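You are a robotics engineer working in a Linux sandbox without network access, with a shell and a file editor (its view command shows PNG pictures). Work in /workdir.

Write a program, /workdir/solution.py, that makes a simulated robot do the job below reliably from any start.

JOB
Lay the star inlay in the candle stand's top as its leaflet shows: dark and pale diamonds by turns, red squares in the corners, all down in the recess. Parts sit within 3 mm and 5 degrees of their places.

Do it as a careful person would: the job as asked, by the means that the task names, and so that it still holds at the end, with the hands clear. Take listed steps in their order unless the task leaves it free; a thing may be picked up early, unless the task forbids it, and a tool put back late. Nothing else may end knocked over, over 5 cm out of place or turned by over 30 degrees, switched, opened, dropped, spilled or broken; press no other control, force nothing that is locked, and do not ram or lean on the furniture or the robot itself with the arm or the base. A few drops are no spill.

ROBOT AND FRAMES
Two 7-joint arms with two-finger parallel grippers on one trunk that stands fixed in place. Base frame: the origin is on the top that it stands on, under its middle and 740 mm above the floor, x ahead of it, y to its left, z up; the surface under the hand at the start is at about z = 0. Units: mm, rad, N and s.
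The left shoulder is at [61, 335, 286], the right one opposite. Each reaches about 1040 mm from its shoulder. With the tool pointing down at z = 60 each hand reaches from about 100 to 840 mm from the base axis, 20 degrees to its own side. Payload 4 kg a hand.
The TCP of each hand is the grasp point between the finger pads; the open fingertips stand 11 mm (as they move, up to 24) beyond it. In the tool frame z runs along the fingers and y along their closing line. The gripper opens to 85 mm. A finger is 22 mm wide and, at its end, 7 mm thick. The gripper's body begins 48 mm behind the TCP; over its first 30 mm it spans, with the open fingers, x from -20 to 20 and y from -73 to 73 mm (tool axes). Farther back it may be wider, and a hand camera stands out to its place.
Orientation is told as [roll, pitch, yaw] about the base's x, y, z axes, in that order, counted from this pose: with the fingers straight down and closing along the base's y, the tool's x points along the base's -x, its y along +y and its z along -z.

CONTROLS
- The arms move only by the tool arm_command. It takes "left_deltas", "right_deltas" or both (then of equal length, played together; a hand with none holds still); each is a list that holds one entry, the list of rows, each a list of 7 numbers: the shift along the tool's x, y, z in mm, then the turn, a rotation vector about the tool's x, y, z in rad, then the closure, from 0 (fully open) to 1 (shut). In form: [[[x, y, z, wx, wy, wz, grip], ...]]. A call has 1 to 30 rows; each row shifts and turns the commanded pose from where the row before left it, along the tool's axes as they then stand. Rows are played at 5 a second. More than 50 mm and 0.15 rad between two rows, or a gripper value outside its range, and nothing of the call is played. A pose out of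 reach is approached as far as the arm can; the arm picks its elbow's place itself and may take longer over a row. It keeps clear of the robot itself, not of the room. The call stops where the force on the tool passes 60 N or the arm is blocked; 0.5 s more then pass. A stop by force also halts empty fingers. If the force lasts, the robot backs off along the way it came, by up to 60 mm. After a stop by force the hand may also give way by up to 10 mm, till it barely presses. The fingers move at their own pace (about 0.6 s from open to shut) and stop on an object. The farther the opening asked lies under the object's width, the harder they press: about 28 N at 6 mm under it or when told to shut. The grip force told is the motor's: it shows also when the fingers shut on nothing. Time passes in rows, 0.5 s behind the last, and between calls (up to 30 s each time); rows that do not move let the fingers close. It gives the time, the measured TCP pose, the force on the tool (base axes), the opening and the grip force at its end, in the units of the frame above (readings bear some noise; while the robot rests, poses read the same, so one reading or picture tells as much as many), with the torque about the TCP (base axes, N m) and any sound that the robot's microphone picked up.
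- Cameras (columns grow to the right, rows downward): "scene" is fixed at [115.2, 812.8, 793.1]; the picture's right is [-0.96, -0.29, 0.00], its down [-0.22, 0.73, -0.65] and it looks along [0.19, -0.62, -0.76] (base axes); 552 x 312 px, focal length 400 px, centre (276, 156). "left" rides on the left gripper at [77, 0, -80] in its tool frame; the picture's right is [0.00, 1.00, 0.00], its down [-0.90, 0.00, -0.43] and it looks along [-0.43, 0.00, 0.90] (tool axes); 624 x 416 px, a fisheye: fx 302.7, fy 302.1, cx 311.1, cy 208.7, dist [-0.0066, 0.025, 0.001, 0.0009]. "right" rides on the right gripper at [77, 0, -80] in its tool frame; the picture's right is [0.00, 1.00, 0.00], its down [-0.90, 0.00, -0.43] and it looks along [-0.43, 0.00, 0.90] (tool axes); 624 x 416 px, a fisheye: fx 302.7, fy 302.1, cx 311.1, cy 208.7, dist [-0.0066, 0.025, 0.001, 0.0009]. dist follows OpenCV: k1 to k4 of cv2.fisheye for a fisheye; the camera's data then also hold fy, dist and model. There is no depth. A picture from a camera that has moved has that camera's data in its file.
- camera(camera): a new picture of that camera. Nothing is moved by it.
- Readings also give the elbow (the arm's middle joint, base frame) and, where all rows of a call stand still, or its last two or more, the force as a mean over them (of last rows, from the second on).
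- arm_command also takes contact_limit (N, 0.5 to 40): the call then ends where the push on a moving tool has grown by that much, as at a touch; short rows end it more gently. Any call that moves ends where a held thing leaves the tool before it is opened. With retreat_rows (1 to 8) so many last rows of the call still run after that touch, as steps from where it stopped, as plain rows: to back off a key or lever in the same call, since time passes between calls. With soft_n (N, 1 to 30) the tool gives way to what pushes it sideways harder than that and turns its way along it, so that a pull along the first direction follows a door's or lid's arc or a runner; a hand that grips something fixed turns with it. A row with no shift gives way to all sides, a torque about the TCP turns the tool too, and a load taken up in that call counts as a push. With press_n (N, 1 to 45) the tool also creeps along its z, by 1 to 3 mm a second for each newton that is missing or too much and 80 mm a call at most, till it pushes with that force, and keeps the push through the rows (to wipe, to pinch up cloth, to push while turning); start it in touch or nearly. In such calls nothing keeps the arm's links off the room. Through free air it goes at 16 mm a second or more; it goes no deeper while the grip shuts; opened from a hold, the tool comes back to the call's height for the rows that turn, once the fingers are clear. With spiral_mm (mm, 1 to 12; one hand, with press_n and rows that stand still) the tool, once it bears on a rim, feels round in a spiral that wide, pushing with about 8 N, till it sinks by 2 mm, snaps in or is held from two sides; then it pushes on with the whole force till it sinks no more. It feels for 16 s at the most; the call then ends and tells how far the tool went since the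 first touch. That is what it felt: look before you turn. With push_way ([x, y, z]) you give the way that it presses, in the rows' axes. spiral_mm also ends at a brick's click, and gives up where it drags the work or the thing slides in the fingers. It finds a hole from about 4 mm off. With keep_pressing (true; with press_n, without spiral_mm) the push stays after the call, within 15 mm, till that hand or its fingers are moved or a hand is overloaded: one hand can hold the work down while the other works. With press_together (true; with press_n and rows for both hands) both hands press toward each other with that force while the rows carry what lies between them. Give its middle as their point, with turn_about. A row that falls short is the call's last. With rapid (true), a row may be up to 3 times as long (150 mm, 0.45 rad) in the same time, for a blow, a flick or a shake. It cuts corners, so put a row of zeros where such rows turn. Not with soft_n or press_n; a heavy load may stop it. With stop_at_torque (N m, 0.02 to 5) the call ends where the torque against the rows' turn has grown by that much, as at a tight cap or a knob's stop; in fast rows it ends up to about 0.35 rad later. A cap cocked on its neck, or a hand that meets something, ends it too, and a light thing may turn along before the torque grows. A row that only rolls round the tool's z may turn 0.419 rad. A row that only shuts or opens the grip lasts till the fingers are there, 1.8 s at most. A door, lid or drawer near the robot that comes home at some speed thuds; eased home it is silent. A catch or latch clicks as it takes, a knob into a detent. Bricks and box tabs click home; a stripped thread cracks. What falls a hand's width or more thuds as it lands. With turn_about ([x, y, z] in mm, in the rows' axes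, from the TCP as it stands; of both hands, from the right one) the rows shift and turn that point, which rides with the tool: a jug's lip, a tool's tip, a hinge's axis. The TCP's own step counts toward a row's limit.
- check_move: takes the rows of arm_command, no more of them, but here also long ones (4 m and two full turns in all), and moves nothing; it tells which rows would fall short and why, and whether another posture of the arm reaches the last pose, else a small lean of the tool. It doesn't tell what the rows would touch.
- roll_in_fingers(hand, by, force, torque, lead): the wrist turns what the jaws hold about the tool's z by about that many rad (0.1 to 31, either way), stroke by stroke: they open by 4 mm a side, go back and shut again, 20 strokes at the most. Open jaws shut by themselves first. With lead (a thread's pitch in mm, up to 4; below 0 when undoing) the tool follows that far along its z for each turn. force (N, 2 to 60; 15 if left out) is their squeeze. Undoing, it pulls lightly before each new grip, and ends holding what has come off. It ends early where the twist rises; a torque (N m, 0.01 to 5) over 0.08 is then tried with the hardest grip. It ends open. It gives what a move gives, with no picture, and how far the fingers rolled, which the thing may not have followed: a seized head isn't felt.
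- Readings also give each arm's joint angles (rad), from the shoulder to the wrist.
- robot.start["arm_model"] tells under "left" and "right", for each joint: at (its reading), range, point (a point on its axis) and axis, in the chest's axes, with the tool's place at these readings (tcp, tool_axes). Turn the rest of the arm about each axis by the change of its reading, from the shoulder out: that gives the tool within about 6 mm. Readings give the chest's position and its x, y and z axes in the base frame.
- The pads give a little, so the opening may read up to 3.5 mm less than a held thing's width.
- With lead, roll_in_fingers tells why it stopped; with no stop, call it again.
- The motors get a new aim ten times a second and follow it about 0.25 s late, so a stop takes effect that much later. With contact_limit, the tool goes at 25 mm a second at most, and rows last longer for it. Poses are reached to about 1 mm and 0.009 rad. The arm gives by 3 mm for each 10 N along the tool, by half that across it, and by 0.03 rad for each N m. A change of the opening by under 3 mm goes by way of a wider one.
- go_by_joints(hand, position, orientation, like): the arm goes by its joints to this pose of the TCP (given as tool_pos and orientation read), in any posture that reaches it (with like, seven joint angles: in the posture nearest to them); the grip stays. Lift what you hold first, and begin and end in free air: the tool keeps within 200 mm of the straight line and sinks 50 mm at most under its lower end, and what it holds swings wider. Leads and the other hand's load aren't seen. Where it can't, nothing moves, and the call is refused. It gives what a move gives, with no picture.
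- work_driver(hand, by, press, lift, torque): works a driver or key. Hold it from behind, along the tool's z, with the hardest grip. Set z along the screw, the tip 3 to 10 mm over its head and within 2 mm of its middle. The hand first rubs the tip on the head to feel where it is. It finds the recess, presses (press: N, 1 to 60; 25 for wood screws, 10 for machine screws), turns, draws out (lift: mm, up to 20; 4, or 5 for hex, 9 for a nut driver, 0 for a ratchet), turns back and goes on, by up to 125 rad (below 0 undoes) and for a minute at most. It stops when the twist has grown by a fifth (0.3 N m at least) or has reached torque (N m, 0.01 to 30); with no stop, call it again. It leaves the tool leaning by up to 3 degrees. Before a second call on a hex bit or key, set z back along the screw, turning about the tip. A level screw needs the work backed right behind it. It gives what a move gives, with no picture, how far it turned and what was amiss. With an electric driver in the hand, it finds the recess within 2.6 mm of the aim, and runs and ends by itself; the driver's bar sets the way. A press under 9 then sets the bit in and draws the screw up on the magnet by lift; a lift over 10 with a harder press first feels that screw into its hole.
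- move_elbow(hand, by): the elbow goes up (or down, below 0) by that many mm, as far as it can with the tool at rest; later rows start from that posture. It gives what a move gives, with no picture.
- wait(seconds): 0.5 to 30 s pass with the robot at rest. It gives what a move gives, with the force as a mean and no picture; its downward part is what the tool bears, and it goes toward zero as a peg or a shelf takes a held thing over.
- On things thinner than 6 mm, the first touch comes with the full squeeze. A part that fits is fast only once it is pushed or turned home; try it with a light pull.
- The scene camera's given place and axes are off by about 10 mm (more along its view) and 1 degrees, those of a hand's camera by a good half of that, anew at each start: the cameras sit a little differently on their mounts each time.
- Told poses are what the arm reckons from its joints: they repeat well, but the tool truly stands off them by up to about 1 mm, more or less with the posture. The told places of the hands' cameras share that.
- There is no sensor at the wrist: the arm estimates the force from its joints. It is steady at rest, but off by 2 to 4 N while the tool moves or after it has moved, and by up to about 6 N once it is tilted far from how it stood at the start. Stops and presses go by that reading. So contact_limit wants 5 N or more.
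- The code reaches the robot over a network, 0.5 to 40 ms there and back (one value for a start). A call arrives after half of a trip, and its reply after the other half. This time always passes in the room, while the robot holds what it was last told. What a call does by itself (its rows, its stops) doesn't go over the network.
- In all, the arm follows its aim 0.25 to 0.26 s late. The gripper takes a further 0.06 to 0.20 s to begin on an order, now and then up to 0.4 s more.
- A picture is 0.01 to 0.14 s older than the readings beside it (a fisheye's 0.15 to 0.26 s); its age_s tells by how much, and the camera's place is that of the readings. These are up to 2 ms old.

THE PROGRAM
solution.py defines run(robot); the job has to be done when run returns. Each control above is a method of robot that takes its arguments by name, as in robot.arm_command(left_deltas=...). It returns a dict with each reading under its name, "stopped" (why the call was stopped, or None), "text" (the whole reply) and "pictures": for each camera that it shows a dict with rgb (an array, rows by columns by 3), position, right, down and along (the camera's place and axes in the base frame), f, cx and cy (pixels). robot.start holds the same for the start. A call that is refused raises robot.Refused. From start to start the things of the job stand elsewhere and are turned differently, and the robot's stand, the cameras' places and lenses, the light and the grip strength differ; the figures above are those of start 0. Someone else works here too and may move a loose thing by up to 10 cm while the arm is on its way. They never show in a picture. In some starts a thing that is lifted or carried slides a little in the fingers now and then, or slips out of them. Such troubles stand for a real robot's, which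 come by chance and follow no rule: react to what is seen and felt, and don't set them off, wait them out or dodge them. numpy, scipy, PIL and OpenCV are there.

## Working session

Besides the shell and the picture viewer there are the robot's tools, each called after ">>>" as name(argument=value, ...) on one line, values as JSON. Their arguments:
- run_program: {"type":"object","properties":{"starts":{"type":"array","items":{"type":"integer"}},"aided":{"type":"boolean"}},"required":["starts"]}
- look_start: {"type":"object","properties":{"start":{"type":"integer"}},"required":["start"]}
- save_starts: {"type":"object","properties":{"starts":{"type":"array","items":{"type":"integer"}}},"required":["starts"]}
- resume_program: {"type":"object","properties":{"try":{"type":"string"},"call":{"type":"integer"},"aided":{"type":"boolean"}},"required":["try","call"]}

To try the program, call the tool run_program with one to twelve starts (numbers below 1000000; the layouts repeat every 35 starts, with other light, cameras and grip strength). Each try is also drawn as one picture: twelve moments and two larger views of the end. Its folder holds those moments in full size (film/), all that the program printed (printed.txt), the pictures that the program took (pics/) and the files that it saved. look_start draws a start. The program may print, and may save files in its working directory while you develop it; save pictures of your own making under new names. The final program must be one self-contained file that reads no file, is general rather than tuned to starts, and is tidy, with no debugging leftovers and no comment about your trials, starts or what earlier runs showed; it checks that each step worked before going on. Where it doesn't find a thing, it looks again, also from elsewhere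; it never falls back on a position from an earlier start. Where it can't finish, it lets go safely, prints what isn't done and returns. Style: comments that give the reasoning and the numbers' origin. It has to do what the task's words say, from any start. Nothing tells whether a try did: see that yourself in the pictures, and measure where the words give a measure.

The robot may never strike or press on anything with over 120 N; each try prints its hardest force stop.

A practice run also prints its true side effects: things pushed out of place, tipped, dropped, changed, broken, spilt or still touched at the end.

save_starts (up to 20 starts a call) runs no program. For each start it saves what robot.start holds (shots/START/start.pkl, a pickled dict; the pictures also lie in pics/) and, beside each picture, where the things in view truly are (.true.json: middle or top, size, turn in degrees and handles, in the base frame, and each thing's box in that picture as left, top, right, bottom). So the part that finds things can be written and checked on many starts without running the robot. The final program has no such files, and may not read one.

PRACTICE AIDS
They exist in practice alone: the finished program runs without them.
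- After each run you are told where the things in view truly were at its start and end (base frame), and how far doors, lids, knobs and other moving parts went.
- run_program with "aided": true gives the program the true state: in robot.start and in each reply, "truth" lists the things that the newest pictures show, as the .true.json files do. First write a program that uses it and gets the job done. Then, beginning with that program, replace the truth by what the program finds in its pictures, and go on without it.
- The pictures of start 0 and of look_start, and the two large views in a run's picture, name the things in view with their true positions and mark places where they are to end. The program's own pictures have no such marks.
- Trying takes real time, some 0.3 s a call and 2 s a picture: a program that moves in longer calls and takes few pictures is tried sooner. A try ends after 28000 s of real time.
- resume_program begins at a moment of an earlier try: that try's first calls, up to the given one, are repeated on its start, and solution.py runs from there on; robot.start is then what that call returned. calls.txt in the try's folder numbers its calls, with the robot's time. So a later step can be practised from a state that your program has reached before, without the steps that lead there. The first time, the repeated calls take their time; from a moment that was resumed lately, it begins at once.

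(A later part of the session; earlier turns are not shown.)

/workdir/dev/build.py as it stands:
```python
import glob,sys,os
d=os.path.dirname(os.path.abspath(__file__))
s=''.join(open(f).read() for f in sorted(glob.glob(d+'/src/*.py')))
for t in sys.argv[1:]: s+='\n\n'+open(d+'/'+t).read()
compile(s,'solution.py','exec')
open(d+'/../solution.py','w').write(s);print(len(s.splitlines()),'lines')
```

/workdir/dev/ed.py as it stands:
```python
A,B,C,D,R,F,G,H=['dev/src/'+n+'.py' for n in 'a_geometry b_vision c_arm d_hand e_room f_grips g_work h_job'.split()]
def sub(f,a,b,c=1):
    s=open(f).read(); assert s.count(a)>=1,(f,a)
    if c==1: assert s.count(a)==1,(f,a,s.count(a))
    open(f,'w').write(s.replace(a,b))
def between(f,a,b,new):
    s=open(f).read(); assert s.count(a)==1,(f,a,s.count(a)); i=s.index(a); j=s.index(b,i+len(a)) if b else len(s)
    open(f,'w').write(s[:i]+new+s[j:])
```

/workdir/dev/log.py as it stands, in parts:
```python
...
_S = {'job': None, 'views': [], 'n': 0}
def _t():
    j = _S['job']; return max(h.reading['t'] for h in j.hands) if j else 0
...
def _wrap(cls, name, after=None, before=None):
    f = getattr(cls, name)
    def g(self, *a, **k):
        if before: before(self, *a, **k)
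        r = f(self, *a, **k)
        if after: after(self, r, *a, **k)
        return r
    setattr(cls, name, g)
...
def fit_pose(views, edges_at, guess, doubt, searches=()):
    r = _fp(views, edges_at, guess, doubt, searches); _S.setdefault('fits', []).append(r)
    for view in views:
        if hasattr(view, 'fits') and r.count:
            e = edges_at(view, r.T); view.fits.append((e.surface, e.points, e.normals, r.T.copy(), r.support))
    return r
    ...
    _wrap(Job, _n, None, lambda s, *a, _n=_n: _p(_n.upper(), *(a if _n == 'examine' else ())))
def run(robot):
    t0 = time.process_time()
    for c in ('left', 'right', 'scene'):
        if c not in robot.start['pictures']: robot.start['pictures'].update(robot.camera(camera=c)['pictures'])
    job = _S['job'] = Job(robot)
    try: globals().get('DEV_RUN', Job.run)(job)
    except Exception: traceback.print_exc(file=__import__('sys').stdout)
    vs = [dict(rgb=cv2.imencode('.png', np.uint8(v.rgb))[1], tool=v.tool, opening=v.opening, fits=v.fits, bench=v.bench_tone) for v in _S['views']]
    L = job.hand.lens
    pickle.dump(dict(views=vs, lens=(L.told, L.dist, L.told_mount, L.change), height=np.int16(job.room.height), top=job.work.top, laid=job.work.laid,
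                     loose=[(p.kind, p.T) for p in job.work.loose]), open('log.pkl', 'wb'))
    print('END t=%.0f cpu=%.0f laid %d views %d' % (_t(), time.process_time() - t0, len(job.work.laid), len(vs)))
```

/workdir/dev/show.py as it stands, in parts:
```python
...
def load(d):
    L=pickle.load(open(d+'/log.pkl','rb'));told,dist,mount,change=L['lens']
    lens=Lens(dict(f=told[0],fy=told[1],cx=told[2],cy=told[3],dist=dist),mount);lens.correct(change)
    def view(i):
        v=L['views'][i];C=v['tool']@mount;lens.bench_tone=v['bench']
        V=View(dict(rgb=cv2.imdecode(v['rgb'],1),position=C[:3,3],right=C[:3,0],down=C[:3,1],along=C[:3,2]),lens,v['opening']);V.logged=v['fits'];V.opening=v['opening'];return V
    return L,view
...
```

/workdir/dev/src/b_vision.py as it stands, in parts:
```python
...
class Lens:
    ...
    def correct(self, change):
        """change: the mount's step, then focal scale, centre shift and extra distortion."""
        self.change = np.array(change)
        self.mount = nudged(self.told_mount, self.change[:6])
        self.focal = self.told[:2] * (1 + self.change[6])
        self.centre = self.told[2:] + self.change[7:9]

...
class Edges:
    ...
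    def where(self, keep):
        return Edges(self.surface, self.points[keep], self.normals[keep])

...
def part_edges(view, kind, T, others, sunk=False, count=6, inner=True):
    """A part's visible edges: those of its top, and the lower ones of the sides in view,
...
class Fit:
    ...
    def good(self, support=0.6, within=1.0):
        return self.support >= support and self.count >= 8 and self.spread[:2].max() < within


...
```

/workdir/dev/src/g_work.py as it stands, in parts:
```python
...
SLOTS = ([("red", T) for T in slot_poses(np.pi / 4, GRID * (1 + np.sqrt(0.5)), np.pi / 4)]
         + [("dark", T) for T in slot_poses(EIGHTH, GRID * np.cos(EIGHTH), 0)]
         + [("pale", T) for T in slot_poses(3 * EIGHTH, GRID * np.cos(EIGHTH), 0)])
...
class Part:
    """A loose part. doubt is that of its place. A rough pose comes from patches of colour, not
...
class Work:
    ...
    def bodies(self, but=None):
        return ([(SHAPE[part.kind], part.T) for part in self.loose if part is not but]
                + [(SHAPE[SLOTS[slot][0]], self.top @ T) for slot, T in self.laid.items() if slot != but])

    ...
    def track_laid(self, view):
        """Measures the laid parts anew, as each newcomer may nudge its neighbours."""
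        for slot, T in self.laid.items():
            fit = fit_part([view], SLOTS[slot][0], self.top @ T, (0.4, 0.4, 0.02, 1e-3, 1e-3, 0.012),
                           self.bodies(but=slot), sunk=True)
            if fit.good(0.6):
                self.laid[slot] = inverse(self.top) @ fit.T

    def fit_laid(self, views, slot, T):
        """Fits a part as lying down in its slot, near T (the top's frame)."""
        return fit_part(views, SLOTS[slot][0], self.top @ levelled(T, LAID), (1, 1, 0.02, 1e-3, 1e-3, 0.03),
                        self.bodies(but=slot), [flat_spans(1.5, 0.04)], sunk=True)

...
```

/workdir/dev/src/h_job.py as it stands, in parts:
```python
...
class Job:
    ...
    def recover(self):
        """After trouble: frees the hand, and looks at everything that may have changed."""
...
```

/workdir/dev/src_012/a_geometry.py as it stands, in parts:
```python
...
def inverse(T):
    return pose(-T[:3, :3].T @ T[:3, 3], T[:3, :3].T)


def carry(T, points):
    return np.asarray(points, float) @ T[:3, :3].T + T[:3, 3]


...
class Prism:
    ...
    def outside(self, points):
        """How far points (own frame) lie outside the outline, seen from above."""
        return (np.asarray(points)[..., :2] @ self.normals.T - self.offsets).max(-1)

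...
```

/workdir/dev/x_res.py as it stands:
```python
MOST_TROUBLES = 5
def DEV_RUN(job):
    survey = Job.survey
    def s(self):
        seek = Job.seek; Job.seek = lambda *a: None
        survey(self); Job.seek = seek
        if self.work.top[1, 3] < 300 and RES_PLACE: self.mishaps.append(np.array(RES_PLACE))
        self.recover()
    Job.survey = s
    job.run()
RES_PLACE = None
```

View /workdir/view/a.png

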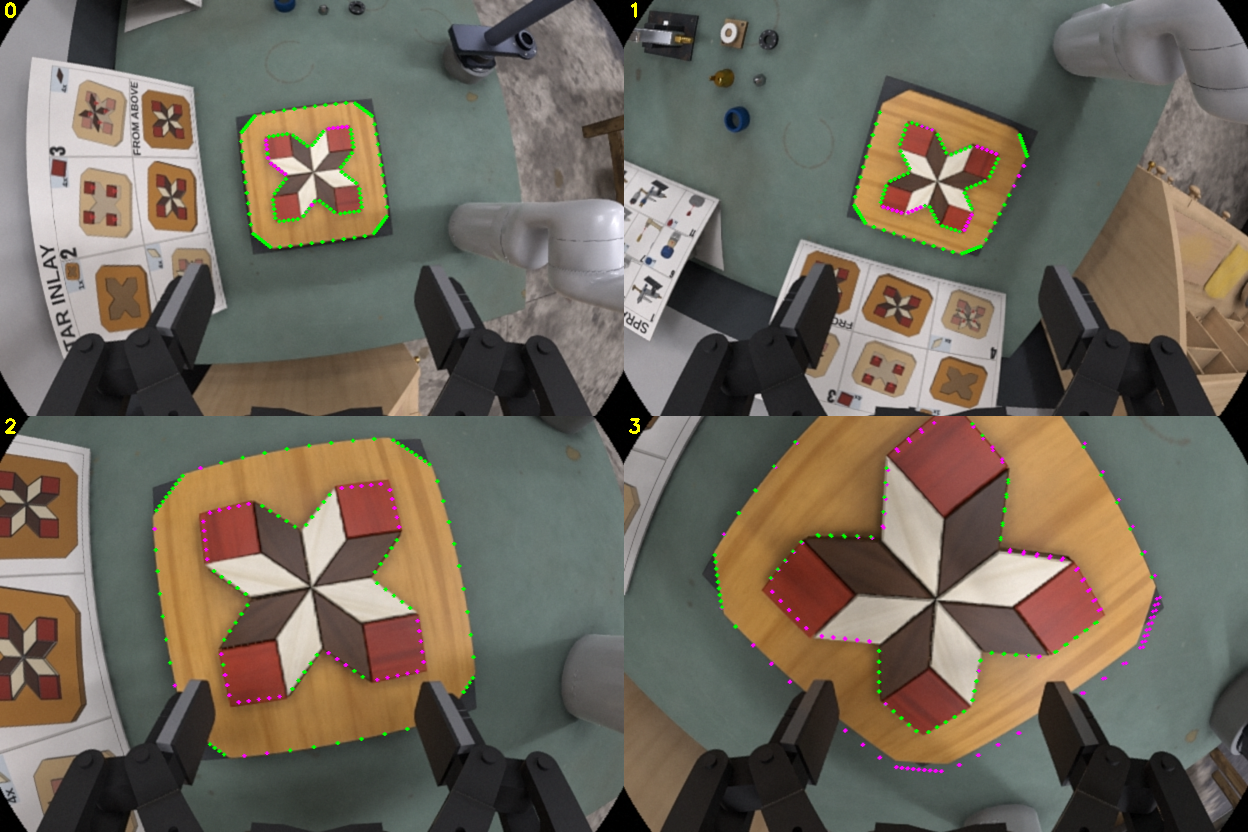

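```bash
cd /workdir; python3 - <<'E'
exec(open('dev/ed.py').read())
Lg='dev/log.py'
sub(Lg,"def run(robot):","""def _snap(s, *a):
    w = s.work; _S.setdefault('snaps', []).append(dict(t=_t(), top=w.top.copy(), laid={k: T.copy() for k, T in w.laid.items()}, loose=[(p.kind, p.T.copy()) for p in w.loose], across=list(s.across), mishaps=list(s.mishaps), held=s.held is not None))
_wrap(Job, 'step', None, _snap); _wrap(Job, 'recover', None, _snap)
def run(robot):""")
sub(Lg,"pickle.dump(dict(views=vs,","pickle.dump(dict(views=vs, snaps=_S.get('snaps'), side=job.hand.side,")
E
cat > dev/mkres.py <<'E'
# python3 dev/mkres.py run_dir [time] [extra python run before the loop] -> dev/x_res.py ; prints the call to resume at
import sys,pickle,zlib,base64,numpy as np
d=sys.argv[1];L=pickle.load(open(d+'/log.pkl','rb'));t=float(sys.argv[2]) if len(sys.argv)>2 else 1e9
S=dict(top=L['top'],laid=L['laid'],loose=L['loose'],across=[],mishaps=[],t=t)
if L.get('snaps') and t<1e8: S=[s for s in L['snaps'] if s['t']<=t+.06][-1]
call=[l.split() for l in open(d+'/calls.txt') if l[0].isdigit() and float(l.split()[1])<=S['t']+.06][-1]
print('snapshot t',S['t'],'held',S.get('held'),'laid',sorted(S['laid']),'call',call[:4])
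blob=base64.b64encode(zlib.compress(pickle.dumps(dict(S=S,lens=L['lens'],height=L['height'],side=L.get('side','left'),bench=L['views'][-1]['bench']))))
open('dev/x_res.py','w').write('''MOST_TROUBLES = 5
def DEV_RUN(job):
    import zlib, base64
    Z = pickle.loads(zlib.decompress(base64.b64decode(%r))); S = Z['S']
    h = job.hand = job.hands[Z['side'] == 'right']; h.lens.told_mount = Z['lens'][2]; h.lens.correct(Z['lens'][3]); h.lens.bench_tone = Z['bench']; h.calibrated = True
    job.room.height = np.float64(Z['height']); job.room.layers = None; w = job.work
    w.top, w.laid, w.loose = S['top'], S['laid'], [Part(k, T) for k, T in S['loose']]
    job.across, job.mishaps = S['across'], S['mishaps']; job.examined = max(0, len(job.mishaps) - 1)
    job.choose_hand = lambda place: None
    %s
    job.recover()
    job.run()
'''%(blob,sys.argv[3] if len(sys.argv)>3 else 'pass'))
E
python3 dev/mkres.py runs/012_start19; python3 dev/build.py log.py x_res.py
```

```text
snapshot t 1000000000.0 held None laid [0, 1, 2, 3, 4, 5, 6, 7, 8, 9, 10] call ['411', '613.5', 's', 'camera']
2326 lines
```

>>> resume_program(try="012_start19", call=411)

```text
start 19: the program ran to its end; ended at 686 s after 41 calls; force stops 0; side effects: none; picture: runs/017_start19/film.png
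truly, at the start (base frame, mm): candle stand top middle [340.0, 195.0, 14.0], turned -90.0 degrees; walnut diamond middle [156.0, 457.0, 7.0], turned 117.0 degrees; holly diamond middle [195.0, 379.0, 7.0], turned -7.0 degrees; walnut diamond middle [380.0, 379.0, 7.0], turned -5.0 degrees; holly diamond middle [284.0, 468.0, 7.0], turned 3.0 degrees; walnut diamond middle [258.0, 11.0, 7.0], turned -4.0 degrees; holly diamond middle [148.0, 43.0, 7.0], turned 91.0 degrees; walnut diamond middle [331.0, -32.0, 7.0], turned 86.0 degrees; holly diamond middle [419.0, 24.0, 7.0], turned 5.0 degrees; padauk square middle [425.0, 475.0, 7.0], turned -108.0 degrees; padauk square middle [460.0, 413.0, 7.0], turned -179.0 degrees; padauk square middle [438.0, -46.0, 7.0], turned -79.0 degrees; padauk square middle [427.0, -171.0, 7.0], turned 137.0 degrees; retaining ring middle [347.0, -165.0, 12.0], turned -90.0 degrees; fluid nozzle middle [273.0, -135.0, 11.0], turned -90.0 degrees; inlay leaflet middle [619.0, 202.0, 133.0], turned -92.0 degrees
truly, at the end (base frame, mm): candle stand top middle [340.0, 196.0, 14.0], turned -90.0 degrees; walnut diamond middle [304.0, 180.0, 26.0], turned 23.0 degrees; holly diamond middle [355.0, 231.0, 26.0], turned -113.0 degrees; walnut diamond middle [325.0, 232.0, 26.0], turned -68.0 degrees; holly diamond middle [305.0, 210.0, 26.0], turned -23.0 degrees; walnut diamond middle [377.0, 211.0, 26.0], turned 22.0 degrees; holly diamond middle [325.0, 160.0, 26.0], turned 67.0 degrees; walnut diamond middle [355.0, 159.0, 26.0], turned 112.0 degrees; holly diamond middle [376.0, 181.0, 26.0], turned -23.0 degrees; padauk square middle [290.0, 247.0, 26.0], turned 0.0 degrees; padauk square middle [392.0, 247.0, 26.0], turned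 180.0 degrees; padauk square middle [391.0, 144.0, 26.0], turned -90.0 degrees; padauk square middle [289.0, 145.0, 26.0], turned 90.0 degrees; inlay leaflet middle [633.0, 205.0, 133.0], turned -88.0 degrees; fluid nozzle middle [273.0, -135.0, 11.0], turned -90.0 degrees; retaining ring middle [347.0, -165.0, 12.0], turned -90.0 degrees
The star is laid.
END t=686 cpu=14 laid 12 views 10
```

```bash
cd /workdir; cut -c1-230 runs/017_start19/log.txt; cat runs/017_start19/calls.txt | sed -n 426,438p | cut -c1-250
```

```text
 613.5 RECOVER
 614.7 INSPECT
 617.4 look 0 tool (338.5 196.2 130.8 y71.8 t5.7) w 85.1
 621.7 look 1 tool (339.8 194.8 131.1 y134.7 t6.1) w 85.1
 627.3 look 2 tool (342.3 196.4 130.6 y-131.0 t5.9) w 85.1
 627.3   top True (339.8 195.7 23.6 y-0.0 t0.1) sup 0.99 n91
 627.3   top True (339.9 195.7 23.9 y-0.2 t0.0) sup 0.91 n109
 627.3   top True (340.5 196.4 24.0 y-0.2 t0.1) sup 0.88 n101
 627.3   SLOT 0 True True col 1.0 | [0.82 0.81 0.  ] [ 0.   0.  -0.2] s0.72 n52 | [0.79 0.84 0.71] [ 0.4  1.9 -0. ] s0.88 n63
 627.3   SLOT 1 True True col 1.0 | [-0.63 -0.65 -0.  ] [-0.  -0.   0.1] s0.82 n54 | [-0.38 -0.42 -0.59] [-2.4 -0.9 -0.3] s1.00 n60
 627.3   SLOT 2 True True col 1.0 | [ 0.64 -0.24  0.  ] [-0.   0.   0.1] s0.85 n51 | [0.9  0.44 0.67] [-1.3  2.2 -0.6] s0.98 n65
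 627.3   SLOT 3 True True col 1.0 | [ 0.79 -0.25  0.  ] [0.  0.  0.2] s0.91 n60 | [ 0.7  -0.44  0.84] [ 1.8 -0.2  0.2] s0.94 n62
 627.3   SLOT 4 True True col 1.0 | [-0.13  0.03  0.  ] [ 0.  -0.  -1.3] s0.80 n48 | [-0.73 -0.2  -0.14] [ 5.  -1.4 -0.9] s0.86 n57
 627.3   SLOT 5 True True col 1.0 | [-1.76  0.09  0.  ] [0.  0.  0.2] s0.83 n60 | [-2.03 -0.2   1.42] [ 0.3 -0.9 -0.6] s0.97 n70
 627.3   SLOT 6 True True col 1.0 | [-0.87 -0.26  0.  ] [-0.   0.  -0.7] s0.97 n64 | [-1.01 -0.03  0.76] [-0.7 -0.3 -0.5] s1.00 n66
 627.3   SLOT 7 True True col 1.0 | [-0.54 -0.57  0.  ] [-0.   0.   0.3] s1.00 n54 | [-0.71 -0.42  0.68] [-0.6  0.2  0.1] s1.00 n64
 627.3   SLOT 8 True True col 1.0 | [-0.51 -0.26  0.  ] [-0.   0.  -0.6] s0.97 n56 | [-1.3  -0.06  0.55] [-4.7 -1.2 -0.5] s1.00 n60
 627.3   SLOT 9 True True col 1.0 | [-0.73 -0.21  0.  ] [ 0.   0.  -0.7] s0.80 n53 | [-0.71  0.06  0.81] [-0.3  0.5 -0.6] s0.91 n60
 627.3   SLOT 10 True True col 1.0 | [-0.27 -0.35  0.  ] [ 0.   0.  -0.3] s1.00 n60 | [-0.13 -0.36  0.28] [ 2.2  0.8 -0.5] s1.00 n60
 627.3   SLOT 11 True False col 1.0 | [-0.07 -0.54  0.  ] [0.  0.  0.1] s0.69 n50 | [ 0.46 -1.23  2.26] [ 5.7 -2.8 -0.4] s1.00 n66
 627.3   loose 
 627.3   fallen pale (379.4 180.8 37.0 y157.5 t0.0) -> (376.3 180.1 34.3 y156.8 t6.5) s1.00 n66
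 627.3   FOUND missing [] p(376.3 180.1 34.3 y156.8 t6.5)
 627.3 SEEK
 627.3 COAX pale (35.8 -16.2 10.3 y157.0 t6.6) -> (35.5 -14.8 8.0 y-22.7 t0.0)
 640.5 look 3 tool (387.2 176.9 99.0 y156.8 t0.5) w 0.0
 640.5   top True (340.1 196.0 24.1 y-0.1 t0.1) sup 0.83 n66
 645.1 STOP stopped in row 16 (left hand): the force on the tool changed by as much as was asked; the commanded pose now lies on the row's line, as far along as the tool got (387.3 175.1 56.3 y156.8 t0.1) [0.5, -0.4, 0.9]
 649.7   COAXED 0.19 [-3.2, 1.0, 12.8] t: 649.7 left_tool_pos: [387.3, 175.6, 55.6] left_orientation: [0.0, 0.0, 2.737] left_force: [-3.2, 1.0, 12.8] left_ft_torque: [0.24, 0.38, 0.18] left
 649.7 INSPECT
 657.7 look 4 tool (342.5 197.0 131.4 y-108.2 t5.9) w 85.1
 663.3 look 5 tool (340.9 194.5 130.9 y161.4 t5.9) w 85.1
 669.3 look 6 tool (338.4 196.7 131.1 y58.7 t5.7) w 85.1
 669.3   top True (339.9 196.3 23.8 y-0.1 t0.1) sup 0.87 n91
 669.3   top True (340.3 195.9 23.8 y-0.1 t0.1) sup 0.87 n86
 669.3   top True (339.7 195.8 23.7 y-0.1 t0.1) sup 0.94 n102
 669.3   SLOT 0 True True col 1.0 | [0.76 0.31 0.  ] [-0.   0.  -0.2] s0.87 n47 | [0.54 0.78 0.98] [-0.7  1.7 -0.6] s0.97 n58
 669.3   SLOT 1 True True col 1.0 | [-0.49  0.15 -0.  ] [-0.  -0.   0.7] s0.77 n51 | [-0.36 -0.19 -0.59] [-2.6 -1.3 -0.5] s0.98 n65
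 669.3   SLOT 2 True True col 1.0 | [ 0.74 -0.01  0.  ] [-0.   0.  -0.1] s0.80 n48 | [0.96 0.36 0.69] [-1.3  2.4 -0.7] s1.00 n66
 669.3   SLOT 3 True True col 1.0 | [ 0.72 -0.91 -0.  ] [-0.   0.   0.1] s0.88 n42 | [ 0.98 -0.85 -0.6 ] [-2.2  1.  -0.3] s0.93 n50
 669.3   SLOT 4 True True col 1.0 | [-0.8  -0.32  0.  ] [ 0.  -0.  -0.7] s0.74 n49 | [-1.12 -0.43  1.29] [-0.7 -0.5 -0.3] s0.91 n61
 669.3   SLOT 5 True True col 1.0 | [-1.5   0.05  0.  ] [0. 0. 0.] s0.76 n41 | [-2.06 -0.2   1.19] [ 1.4 -0.6 -0.8] s1.00 n54
 669.3   SLOT 6 True True col 1.0 | [-0.76 -0.05  0.  ] [-0.   0.  -0.6] s0.98 n59 | [-0.94  0.08  0.68] [-0.4 -0.5 -0.4] s1.00 n60
 669.3   SLOT 7 True True col 1.0 | [-1.19 -0.35  0.  ] [-0.   0.  -0.8] s0.82 n59 | [-1.71 -0.08  1.16] [-2.5 -0.7 -0.3] s0.92 n66
 669.3   SLOT 8 True True col 1.0 | [-0.85 -0.28  0.  ] [-0.   0.   0.1] s0.88 n53 | [-0.71 -0.24  0.59] [-3.4  0.5  0. ] s1.00 n60
 669.3   SLOT 9 True True col 1.0 | [-0.63  0.18  0.  ] [-0.   0.  -0.9] s0.91 n60 | [-0.79  0.33  0.67] [-2.1  0.6 -0.8] s1.00 n66
 669.3   SLOT 10 True True col 1.0 | [-0.19 -0.26  0.  ] [ 0.   0.  -0.8] s0.90 n54 | [ 0.13 -0.4   0.47] [ 2.6  1.3 -0.9] s1.00 n66
 669.3   FOUND missing [] 
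 669.3 INSPECT
 675.3 look 7 tool (338.6 196.6 131.2 y71.1 t5.7) w 85.1
 680.1 look 8 tool (339.9 194.5 130.6 y145.7 t5.8) w 85.1
 685.8 look 9 tool (342.4 196.4 130.5 y-119.0 t5.7) w 85.1
 685.8   top True (339.9 196.0 23.7 y-0.1 t0.1) sup 0.99 n90
 685.8   top True (340.0 195.5 24.1 y-0.2 t0.1) sup 0.87 n105
 685.8   top True (340.0 196.3 23.8 y-0.1 t0.1) sup 0.86 n93
 685.8   SLOT 0 True True col 1.0 | [0.9  0.53 0.  ] [ 0.   0.  -0.2] s0.83 n50 | [0.88 0.65 0.8 ] [-0.2  1.9 -0.3] s0.97 n64
 685.8   SLOT 1 True True col 1.0 | [-0.7   0.15  0.  ] [-0.  -0.   0.7] s0.77 n51 | [-0.56 -0.37 -0.58] [-2.4 -1.3 -0.3] s0.92 n61
 685.8   SLOT 2 True True col 1.0 | [ 0.58 -0.13 -0.  ] [-0. -0.  0.] s0.88 n53 | [0.87 0.47 0.69] [-1.5  2.3 -0.7] s0.95 n63
 685.8   SLOT 3 True True col 1.0 | [ 0.91 -0.66 -0.  ] [-0.  0.  0.] s0.91 n60 | [ 0.97 -0.47 -0.58] [-2.4  0.3 -0.1] s1.00 n66
 685.8   SLOT 4 True True col 1.0 | [-1.02 -0.07  0.  ] [ 0.  -0.  -0.8] s0.75 n45 | [-0.61 -0.49  1.47] [ 1.4  0.2 -0.4] s0.95 n57
 685.8   SLOT 5 True True col 1.0 | [-1.59 -0.14  0.  ] [ 0. -0. -0.] s0.82 n59 | [-2.02 -0.34  1.  ] [ 1.1 -0.8 -0.6] s1.00 n66
 685.8   SLOT 6 True True col 1.0 | [-0.9  -0.26  0.  ] [-0.   0.  -0.9] s0.91 n60 | [-1.11 -0.    0.9 ] [-0.3 -0.2 -0.6] s0.91 n60
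 685.8   SLOT 7 True True col 1.0 | [-1.   -0.41  0.  ] [-0.   0.  -0.3] s0.89 n48 | [-1.33 -0.1   0.88] [-1.5 -0.3 -0.2] s0.90 n54
 685.8   SLOT 8 True True col 1.0 | [-0.6  -0.41  0.  ] [-0.  -0.  -0.3] s0.82 n49 | [-0.97 -0.18  0.52] [-5.5 -0.6 -0.3] s1.00 n66
 685.8   SLOT 9 True True col 1.0 | [-0.56 -0.17  0.  ] [ 0.   0.  -0.7] s0.83 n55 | [-0.54  0.04  0.71] [-0.7  0.9 -0.8] s0.94 n62
 685.8   SLOT 10 True True col 1.0 | [-0.31 -0.31  0.  ] [ 0.   0.  -0.2] s1.00 n60 | [-0.27 -0.3   0.36] [ 1.9  0.4 -0.3] s1.00 n60
 685.8   FOUND missing [] 
426 639.6 s go_by_joints
427 640.5 s arm_command
428 640.5 s camera
429 641.5 s arm_command
430 645.1 s arm_command
431 649.7 s arm_command
432 650.8 s arm_command
433 652.1 s arm_command
434 656.8 s go_by_joints
435 657.7 s arm_command
436 657.7 s camera
437 662.4 s go_by_joints
438 663.3 s arm_command
```

```bash
cd /workdir; python3 - <<'E'
exec(open('dev/ed.py').read())
between(G,'    def track_laid(','    def fit_laid(','''    def track_laid(self, view):
        """Measures the laid parts anew, as each newcomer may nudge its neighbours. Only their
        free edges count: along a neighbour, the shadow in the joint would pass for dark wood."""
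        def free_edges(view, T):
            edges = part_edges(view, SLOTS[slot][0], T, others, sunk=True)
            beside = carry(T, edges.points + 2.5 * edges.normals)
            for shape, other in others:
                free = shape.outside(carry(inverse(other), beside)) > 0
                edges, beside = edges.where(free), beside[free]
            return edges

        for slot, T in self.laid.items():
            others = self.bodies(but=slot)
            fit = fit_pose([view], free_edges, self.top @ T, (0.4, 0.4, 0.02, 1e-3, 1e-3, 0.012))
            if fit.good(0.6):
                self.laid[slot] = inverse(self.top) @ fit.T

''')
E
python3 dev/mkres.py runs/012_start2 1e9 "job.mishaps.append(np.array([380., -50, 60])); Job.next_kind = lambda s, f=Job.next_kind: None if len(s.work.laid) > 6 else f(s); w.loose = [p for p in w.loose if p.kind != 'dark' or length(p.T[:2, 3] - (396, -81)) > 40]"; python3 dev/build.py log.py x_res.py
```

```text
snapshot t 1000000000.0 held None laid [0, 1, 2, 3, 4] call ['303', '481.6', 's', 'arm_command']
2335 lines
```

>>> resume_program(try="012_start2", call=303)

```text
start 2: the program ran to its end; ended at 973 s after 259 calls; force stops 0; side effects: none; picture: runs/018_start2/film.png
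truly, at the start (base frame, mm): candle stand top middle [340.0, 195.0, 14.0], turned -90.0 degrees; walnut diamond middle [233.0, 450.0, 7.0], turned 6.0 degrees; holly diamond middle [164.0, 379.0, 7.0], turned 34.0 degrees; walnut diamond middle [348.0, 413.0, 7.0], turned 96.0 degrees; holly diamond middle [411.0, 496.0, 7.0], turned -104.0 degrees; walnut diamond middle [118.0, 31.0, 7.0], turned -1.0 degrees; holly diamond middle [205.0, -38.0, 7.0], turned -175.0 degrees; walnut diamond middle [305.0, -74.0, 7.0], turned 20.0 degrees; holly diamond middle [304.0, 20.0, 7.0], turned 170.0 degrees; padauk square middle [521.0, 469.0, 7.0], turned -153.0 degrees; padauk square middle [434.0, 399.0, 7.0], turned -78.0 degrees; padauk square middle [453.0, 26.0, 7.0], turned 155.0 degrees; padauk square middle [490.0, -119.0, 7.0], turned -7.0 degrees; inlay leaflet middle [616.0, 170.0, 133.0], turned -91.0 degrees; retaining ring middle [347.0, -165.0, 12.0], turned -90.0 degrees; fluid nozzle middle [273.0, -135.0, 11.0], turned -90.0 degrees
truly, at the end (base frame, mm): candle stand top middle [344.0, 191.0, 14.0], turned -91.0 degrees; walnut diamond middle [233.0, 450.0, 7.0], turned 6.0 degrees; holly diamond middle [164.0, 379.0, 7.0], turned 34.0 degrees; walnut diamond middle [396.0, -81.0, 15.0], turned 176.0 degrees; holly diamond middle [411.0, 496.0, 7.0], turned -104.0 degrees; walnut diamond middle [118.0, 31.0, 7.0], turned -1.0 degrees; holly diamond middle [205.0, -38.0, 7.0], turned -175.0 degrees; walnut diamond middle [374.0, 197.0, 34.0], turned -15.0 degrees; holly diamond middle [304.0, 20.0, 7.0], turned 170.0 degrees; padauk square middle [294.0, 243.0, 26.0], turned -1.0 degrees; padauk square middle [393.0, 139.0, 26.0], turned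 -91.0 degrees; padauk square middle [396.0, 240.0, 26.0], turned 178.0 degrees; padauk square middle [292.0, 141.0, 26.0], turned -91.0 degrees; inlay leaflet middle [616.0, 170.0, 133.0], turned -91.0 degrees; fluid nozzle middle [273.0, -135.0, 11.0], turned -90.0 degrees; air baffle middle [205.0, -135.0, 5.0], turned -90.0 degrees
truly, parts that move: right pull-out support slides from 0 (shut) to 260 (open) mm: 0 at the start, 0 to 0 on the way, 0 at the end
Traceback (most recent call last):
  File "solution.py", line 2315, in run
    try: globals().get('DEV_RUN', Job.run)(job)
         ~~~~~~~~~~~~~~~~~~~~~~~~~~~~~~~~~^^^^^
  File "solution.py", line 2335, in DEV_RUN
    job.run()
    ~~~~~~~^^
  File "solution.py", line 2202, in run
    elif self.step():
         ~~~~~~~~~^^
  File "solution.py", line 2244, in g
    r = f(self, *a, **k)
  File "solution.py", line 2186, in step
    self.clear_top(max(strays, key=lambda part: part.T[2, 3]))
    ~~~~~~~~~~~~~~^^^^^^^^^^^^^^^^^^^^^^^^^^^^^^^^^^^^^^^^^^^^
  File "solution.py", line 2147, in clear_top
    self.coax(part, pose(np.r_[15 * way, 0]) @ lying)
    ~~~~~~~~~^^^^^^^^^^^^^^^^^^^^^^^^^^^^^^^^^^^^^^^^
  File "solution.py", line 2244, in g
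    r = f(self, *a, **k)
  File "solution.py", line 2121, in coax
    hand.glide(raised(tool, 16))
    ~~~~~~~~~~^^^^^^^^^^^^^^^^^^
  File "solution.py", line 896, in glide
    whole = step_between(self.aim, target)
  File "solution.py", line 52, in step_between
    return np.r_[D[:3, 3], Rotation.from_matrix(D[:3, :3]).as_rotvec()]
                           ~~~~~~~~~~~~~~~~~~~~^^^^^^^^^^^
  File "scipy/spatial/transform/_rotation.pyx", line 1143, in scipy.spatial.transform._rotation.Rotation.from_matrix
ValueError: Non-positive determinant (left-handed or null coordinate frame) in rotation matrix 0: [[ 0. -0. -0.]
 [-0.  0.  0.]
 [-0.  0.  0.]].
END t=972 cpu=101 laid 4 views 59
```

```bash
cd /workdir; grep -v "SLOT [0-3] True True\|  top True" runs/018_start2/log.txt | cut -c1-200 | head -70
```

```text
 481.6 RECOVER
 483.0 INSPECT
 488.3 look 0 tool (341.6 195.8 132.3 y-123.8 t5.6) w 85.0
 492.7 look 1 tool (343.2 190.7 132.3 y173.9 t5.6) w 85.0
 498.4 look 2 tool (336.6 188.8 132.2 y79.2 t5.8) w 85.0
 498.4   SLOT 4 True True col 1.0 | [-0.98  0.25  0.  ] [ 0.  -0.  -0.6] s0.70 n38 | [-1.79  0.49  0.63] [-4.3 -2.7 -0.5] s0.85 n51
 498.4   loose p(535,-34,13) d(234,450,13) p(199,-218,13) p(203,-39,13) p(411,495,13) d(114,29,13) p(162,379,13) p(303,18,13)
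 498.4   standing dark 0.85 (351.9 232.4 27.0 y91.9 t89.9)
 498.4   FOUND missing [] dR(351.9 232.4 27.0 y91.9 t89.9)
 498.4 EXAMINE [380. -50.  60.]
 509.1 look 3 tool (360.8 -61.6 144.5 y32.7 t5.9) w 85.0
 515.0 look 4 tool (390.6 -69.6 144.6 y123.3 t5.6) w 85.0
 521.2 look 5 tool (395.3 -35.1 144.7 y-134.3 t5.6) w 85.0
 521.2   loose p(535,-34,13) p(199,-218,13) p(411,495,13) d(114,29,13) d(232,450,13) p(162,379,13) d(352,232,27) p(202,-40,13) p(303,18,13)
 521.2   FOUND missing [] dR(351.9 232.4 27.0 y91.9 t89.9)
 521.2 SEEK
 521.2 PLAN dark (351.9 232.4 27.0 y91.9 t89.9) slot None cost inf tilt 0 open 40 q [0. 0. 0. 0. 0. 0. 0.]
 521.2 COAX dark (12.8 39.3 3.1 y92.1 t90.0) -> (16.0 24.6 8.0 y92.1 t0.0)
 530.5 look 6 tool (352.1 233.9 94.9 y-88.1 t0.2) w 0.0
 534.9   COAXED -5.44 [0.3, -0.4, 2.0] t: 534.9 left_tool_pos: [352.6, 235.3, 50.3] left_orientation: [0.0, 0.004, -1.538] left_force: [0.3, -0.4, 2.0] left_ft_torque: [0.14, -0.01, 0.16] l
 534.9 INSPECT
 541.2 look 7 tool (343.0 197.1 132.4 y-123.1 t5.7) w 85.0
 546.2 look 8 tool (343.5 191.3 132.0 y159.1 t5.9) w 85.0
 551.4 look 9 tool (337.6 189.3 132.6 y76.4 t5.5) w 85.0
 551.4   SLOT 4 True True col 1.0 | [-0.99  0.37  0.  ] [-0.  -0.  -0.4] s0.73 n40 | [-1.45  0.36  0.35] [-1.  -1.7 -0.5] s0.76 n45
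 551.4   loose p(411,495,13) d(232,450,13) p(202,-40,13) p(199,-218,13) p(535,-34,13) d(114,29,13) p(162,378,13) p(303,18,13)
 551.4   standing dark 0.89 (354.3 222.8 19.2 y-117.8 t53.7)
 551.4   FOUND missing [] dR(354.3 222.8 19.2 y-117.8 t53.7)
 551.4 PLAN dark (354.3 222.8 19.2 y-117.8 t53.7) slot None cost inf tilt 0 open 40 q [0. 0. 0. 0. 0. 0. 0.]
 551.4 COAX dark (15.3 30.1 -4.6 y-117.5 t53.7) -> (23.6 17.7 8.0 y-117.5 t0.0)
 562.9 look 10 tool (359.0 232.8 87.1 y62.3 t0.2) w 0.0
 566.2 STOP stopped in row 8 (left hand): the force on the tool changed by as much as was asked; the commanded pose now lies on the row's line, as far along as the tool got (359.9 233.0 53.9 y62.3 t0.
 572.6   COAXED -6.38 [-7.9, 0.2, 9.3] t: 572.6 left_tool_pos: [365.9, 222.3, 49.7] left_orientation: [0.01, 0.003, 1.085] left_force: [-7.9, 0.2, 9.3] left_ft_torque: [0.01, 0.22, 0.13] le
 572.6 INSPECT
 578.4 look 11 tool (336.3 189.2 133.1 y67.8 t5.7) w 85.0
 583.0 look 12 tool (341.1 189.3 132.9 y136.0 t5.8) w 85.0
 589.4 look 13 tool (341.9 197.6 132.3 y-112.7 t5.6) w 85.0
 589.4   SLOT 4 True True col 1.0 | [-1.3  -1.05  0.  ] [-0.  -0.   0.4] s0.64 n46 | [-1.33 -1.39  0.4 ] [ 2.9 -0.1  0.2] s0.78 n56
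 589.4   standing dark 0.87 (359.4 228.7 24.4 y84.7 t82.5)
 589.4   FOUND missing [] dR(359.4 228.7 24.4 y84.7 t82.5)
 589.4 PLAN dark (359.4 228.7 24.4 y84.7 t82.5) slot None cost inf tilt 0 open 40 q [0. 0. 0. 0. 0. 0. 0.]
 589.4 COAX dark (13.9 38.8 0.7 y85.8 t82.5) -> (-0.9 36.4 8.0 y85.8 t0.0)
 600.0 look 14 tool (359.9 229.6 92.8 y-95.5 t0.2) w 0.0
 604.1   COAXED -4.96 [0.6, -1.2, 2.4] t: 604.1 left_tool_pos: [359.3, 231.3, 50.6] left_orientation: [-0.002, -0.002, -1.667] left_force: [0.6, -1.2, 2.4] left_ft_torque: [0.23, 0.01, 0.11
 604.1 INSPECT
 609.4 look 15 tool (346.7 193.9 131.8 y-111.7 t5.8) w 85.0
 614.6 look 16 tool (348.0 187.3 132.1 y166.8 t5.7) w 85.0
 620.0 look 17 tool (342.2 185.6 131.9 y79.6 t5.8) w 85.0
 620.0   SLOT 4 True True col 1.0 | [-1.39 -1.09  0.  ] [-0.  -0.   0.3] s0.72 n43 | [-2.13 -0.9   0.39] [-3.1 -1.9  0.3] s0.96 n52
 620.0   standing dark 0.87 (356.8 226.9 32.6 y83.5 t82.7)
 620.0   FOUND missing [] dR(356.8 226.9 32.6 y83.5 t82.7)
 620.0 PLAN dark (356.8 226.9 32.6 y83.5 t82.7) slot None cost inf tilt 0 open 40 q [0. 0. 0. 0. 0. 0. 0.]
 620.0 COAX dark (12.8 38.0 9.0 y84.6 t82.7) -> (4.6 25.4 8.0 y84.6 t0.0)
 630.0 look 18 tool (357.0 228.4 101.1 y83.4 t0.3) w 0.0
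 635.1   COAXED -6.05 [1.4, -0.5, 1.6] t: 635.1 left_tool_pos: [358.4, 229.2, 49.7] left_orientation: [0.004, 0.003, 1.455] left_force: [1.4, -0.5, 1.6] left_ft_torque: [0.14, 0.14, 0.12] l
 635.1 INSPECT
 640.3 look 19 tool (340.5 185.4 132.7 y64.8 t5.5) w 85.0
 645.1 look 20 tool (345.5 185.1 132.7 y136.5 t5.6) w 85.0
 651.0 look 21 tool (346.7 192.1 132.7 y-123.1 t5.9) w 85.0
 651.0   SLOT 4 True True col 1.0 | [-1.4  -1.12  0.  ] [-0.  -0.   0.4] s0.78 n47 | [-1.66 -1.16  0.4 ] [-0.9 -0.9  0.2] s0.87 n52
 651.0   standing dark 0.84 (371.0 225.8 19.2 y-97.0 t87.1)
 651.0   FOUND missing [] dR(371.0 225.8 19.2 y-97.0 t87.1)
 651.0 PLAN dark (371.0 225.8 19.2 y-97.0 t87.1) slot None cost inf tilt 0 open 40 q [0. 0. 0. 0. 0. 0. 0.]
 651.0 COAX dark (25.7 36.4 -4.8 y-96.0 t87.2) -> (10.8 34.5 8.0 y-96.0 t0.0)
 661.6 look 22 tool (371.9 235.4 88.0 y-97.3 t0.3) w 0.0
 664.8 STOP stopped in row 8 (left hand): the force on the tool changed by as much as was asked; the commanded pose now lies on the row's line, as far along as the tool got (372.4 236.7 55.6 y-97.3 t0
 671.1   COAXED -8.49 [-1.2, -4.5, 8.4] t: 671.1 left_tool_pos: [358.7, 236.7, 47.2] left_orientation: [0.004, -0.002, -1.698] left_force: [-1.2, -4.5, 8.4] left_ft_torque: [-0.02, 0.06, 0.1
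 671.1 INSPECT
 676.8 look 23 tool (347.0 193.2 132.8 y-113.8 t5.8) w 84.6
 682.1 look 24 tool (348.1 187.8 132.5 y164.0 t5.8) w 84.6
```

```bash
cd /workdir; python3 dev/show.py runs/018_start2 0 1 2 4 -p; grep -n "^def pose\|^def inverse\|^def nudged" -A6 dev/src/a_geometry.py | head -30; tail -5 runs/018_start2/log.txt | cut -c1-200
```

```text
16:def pose(place=(0, 0, 0), axes=None):
17-    T = np.eye(4)
18-    T[:3, 3] = place
19-    if axes is not None:
20-        T[:3, :3] = axes
21-    return T
22-
--
32:def inverse(T):
33-    return pose(-T[:3, :3].T @ T[:3, 3], T[:3, :3].T)
34-
35-
36-def carry(T, points):
37-    return np.asarray(points, float) @ T[:3, :3].T + T[:3, 3]
38-
--
44:def nudged(T, step):
45-    """T shifted by step[:3] and turned by step[3:], both in its own axes."""
46-    return T @ pose(step[:3], turn(step[3:]))
47-
48-
49-def step_between(A, B):
50-    """The step that nudges A into B."""
 962.0   FOUND missing ['dark'] dR(326.4 217.6 19.9 y-106.3 t74.7)
 962.0 PLAN dark (326.4 217.6 19.9 y-106.3 t74.7) slot None cost inf tilt 0 open 40 q [0. 0. 0. 0. 0. 0. 0.]
 962.0 COAX dark (-17.7 28.0 -3.8 y-105.2 t74.7) -> (-22.1 13.7 8.0 y-105.2 t0.0)
 972.5 look 58 tool (328.6 227.7 88.6 y73.6 t0.2) w 0.0
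 972.5   top True (343.5 189.5 24.1 y-1.1 t0.1) sup 0.96 n72
```

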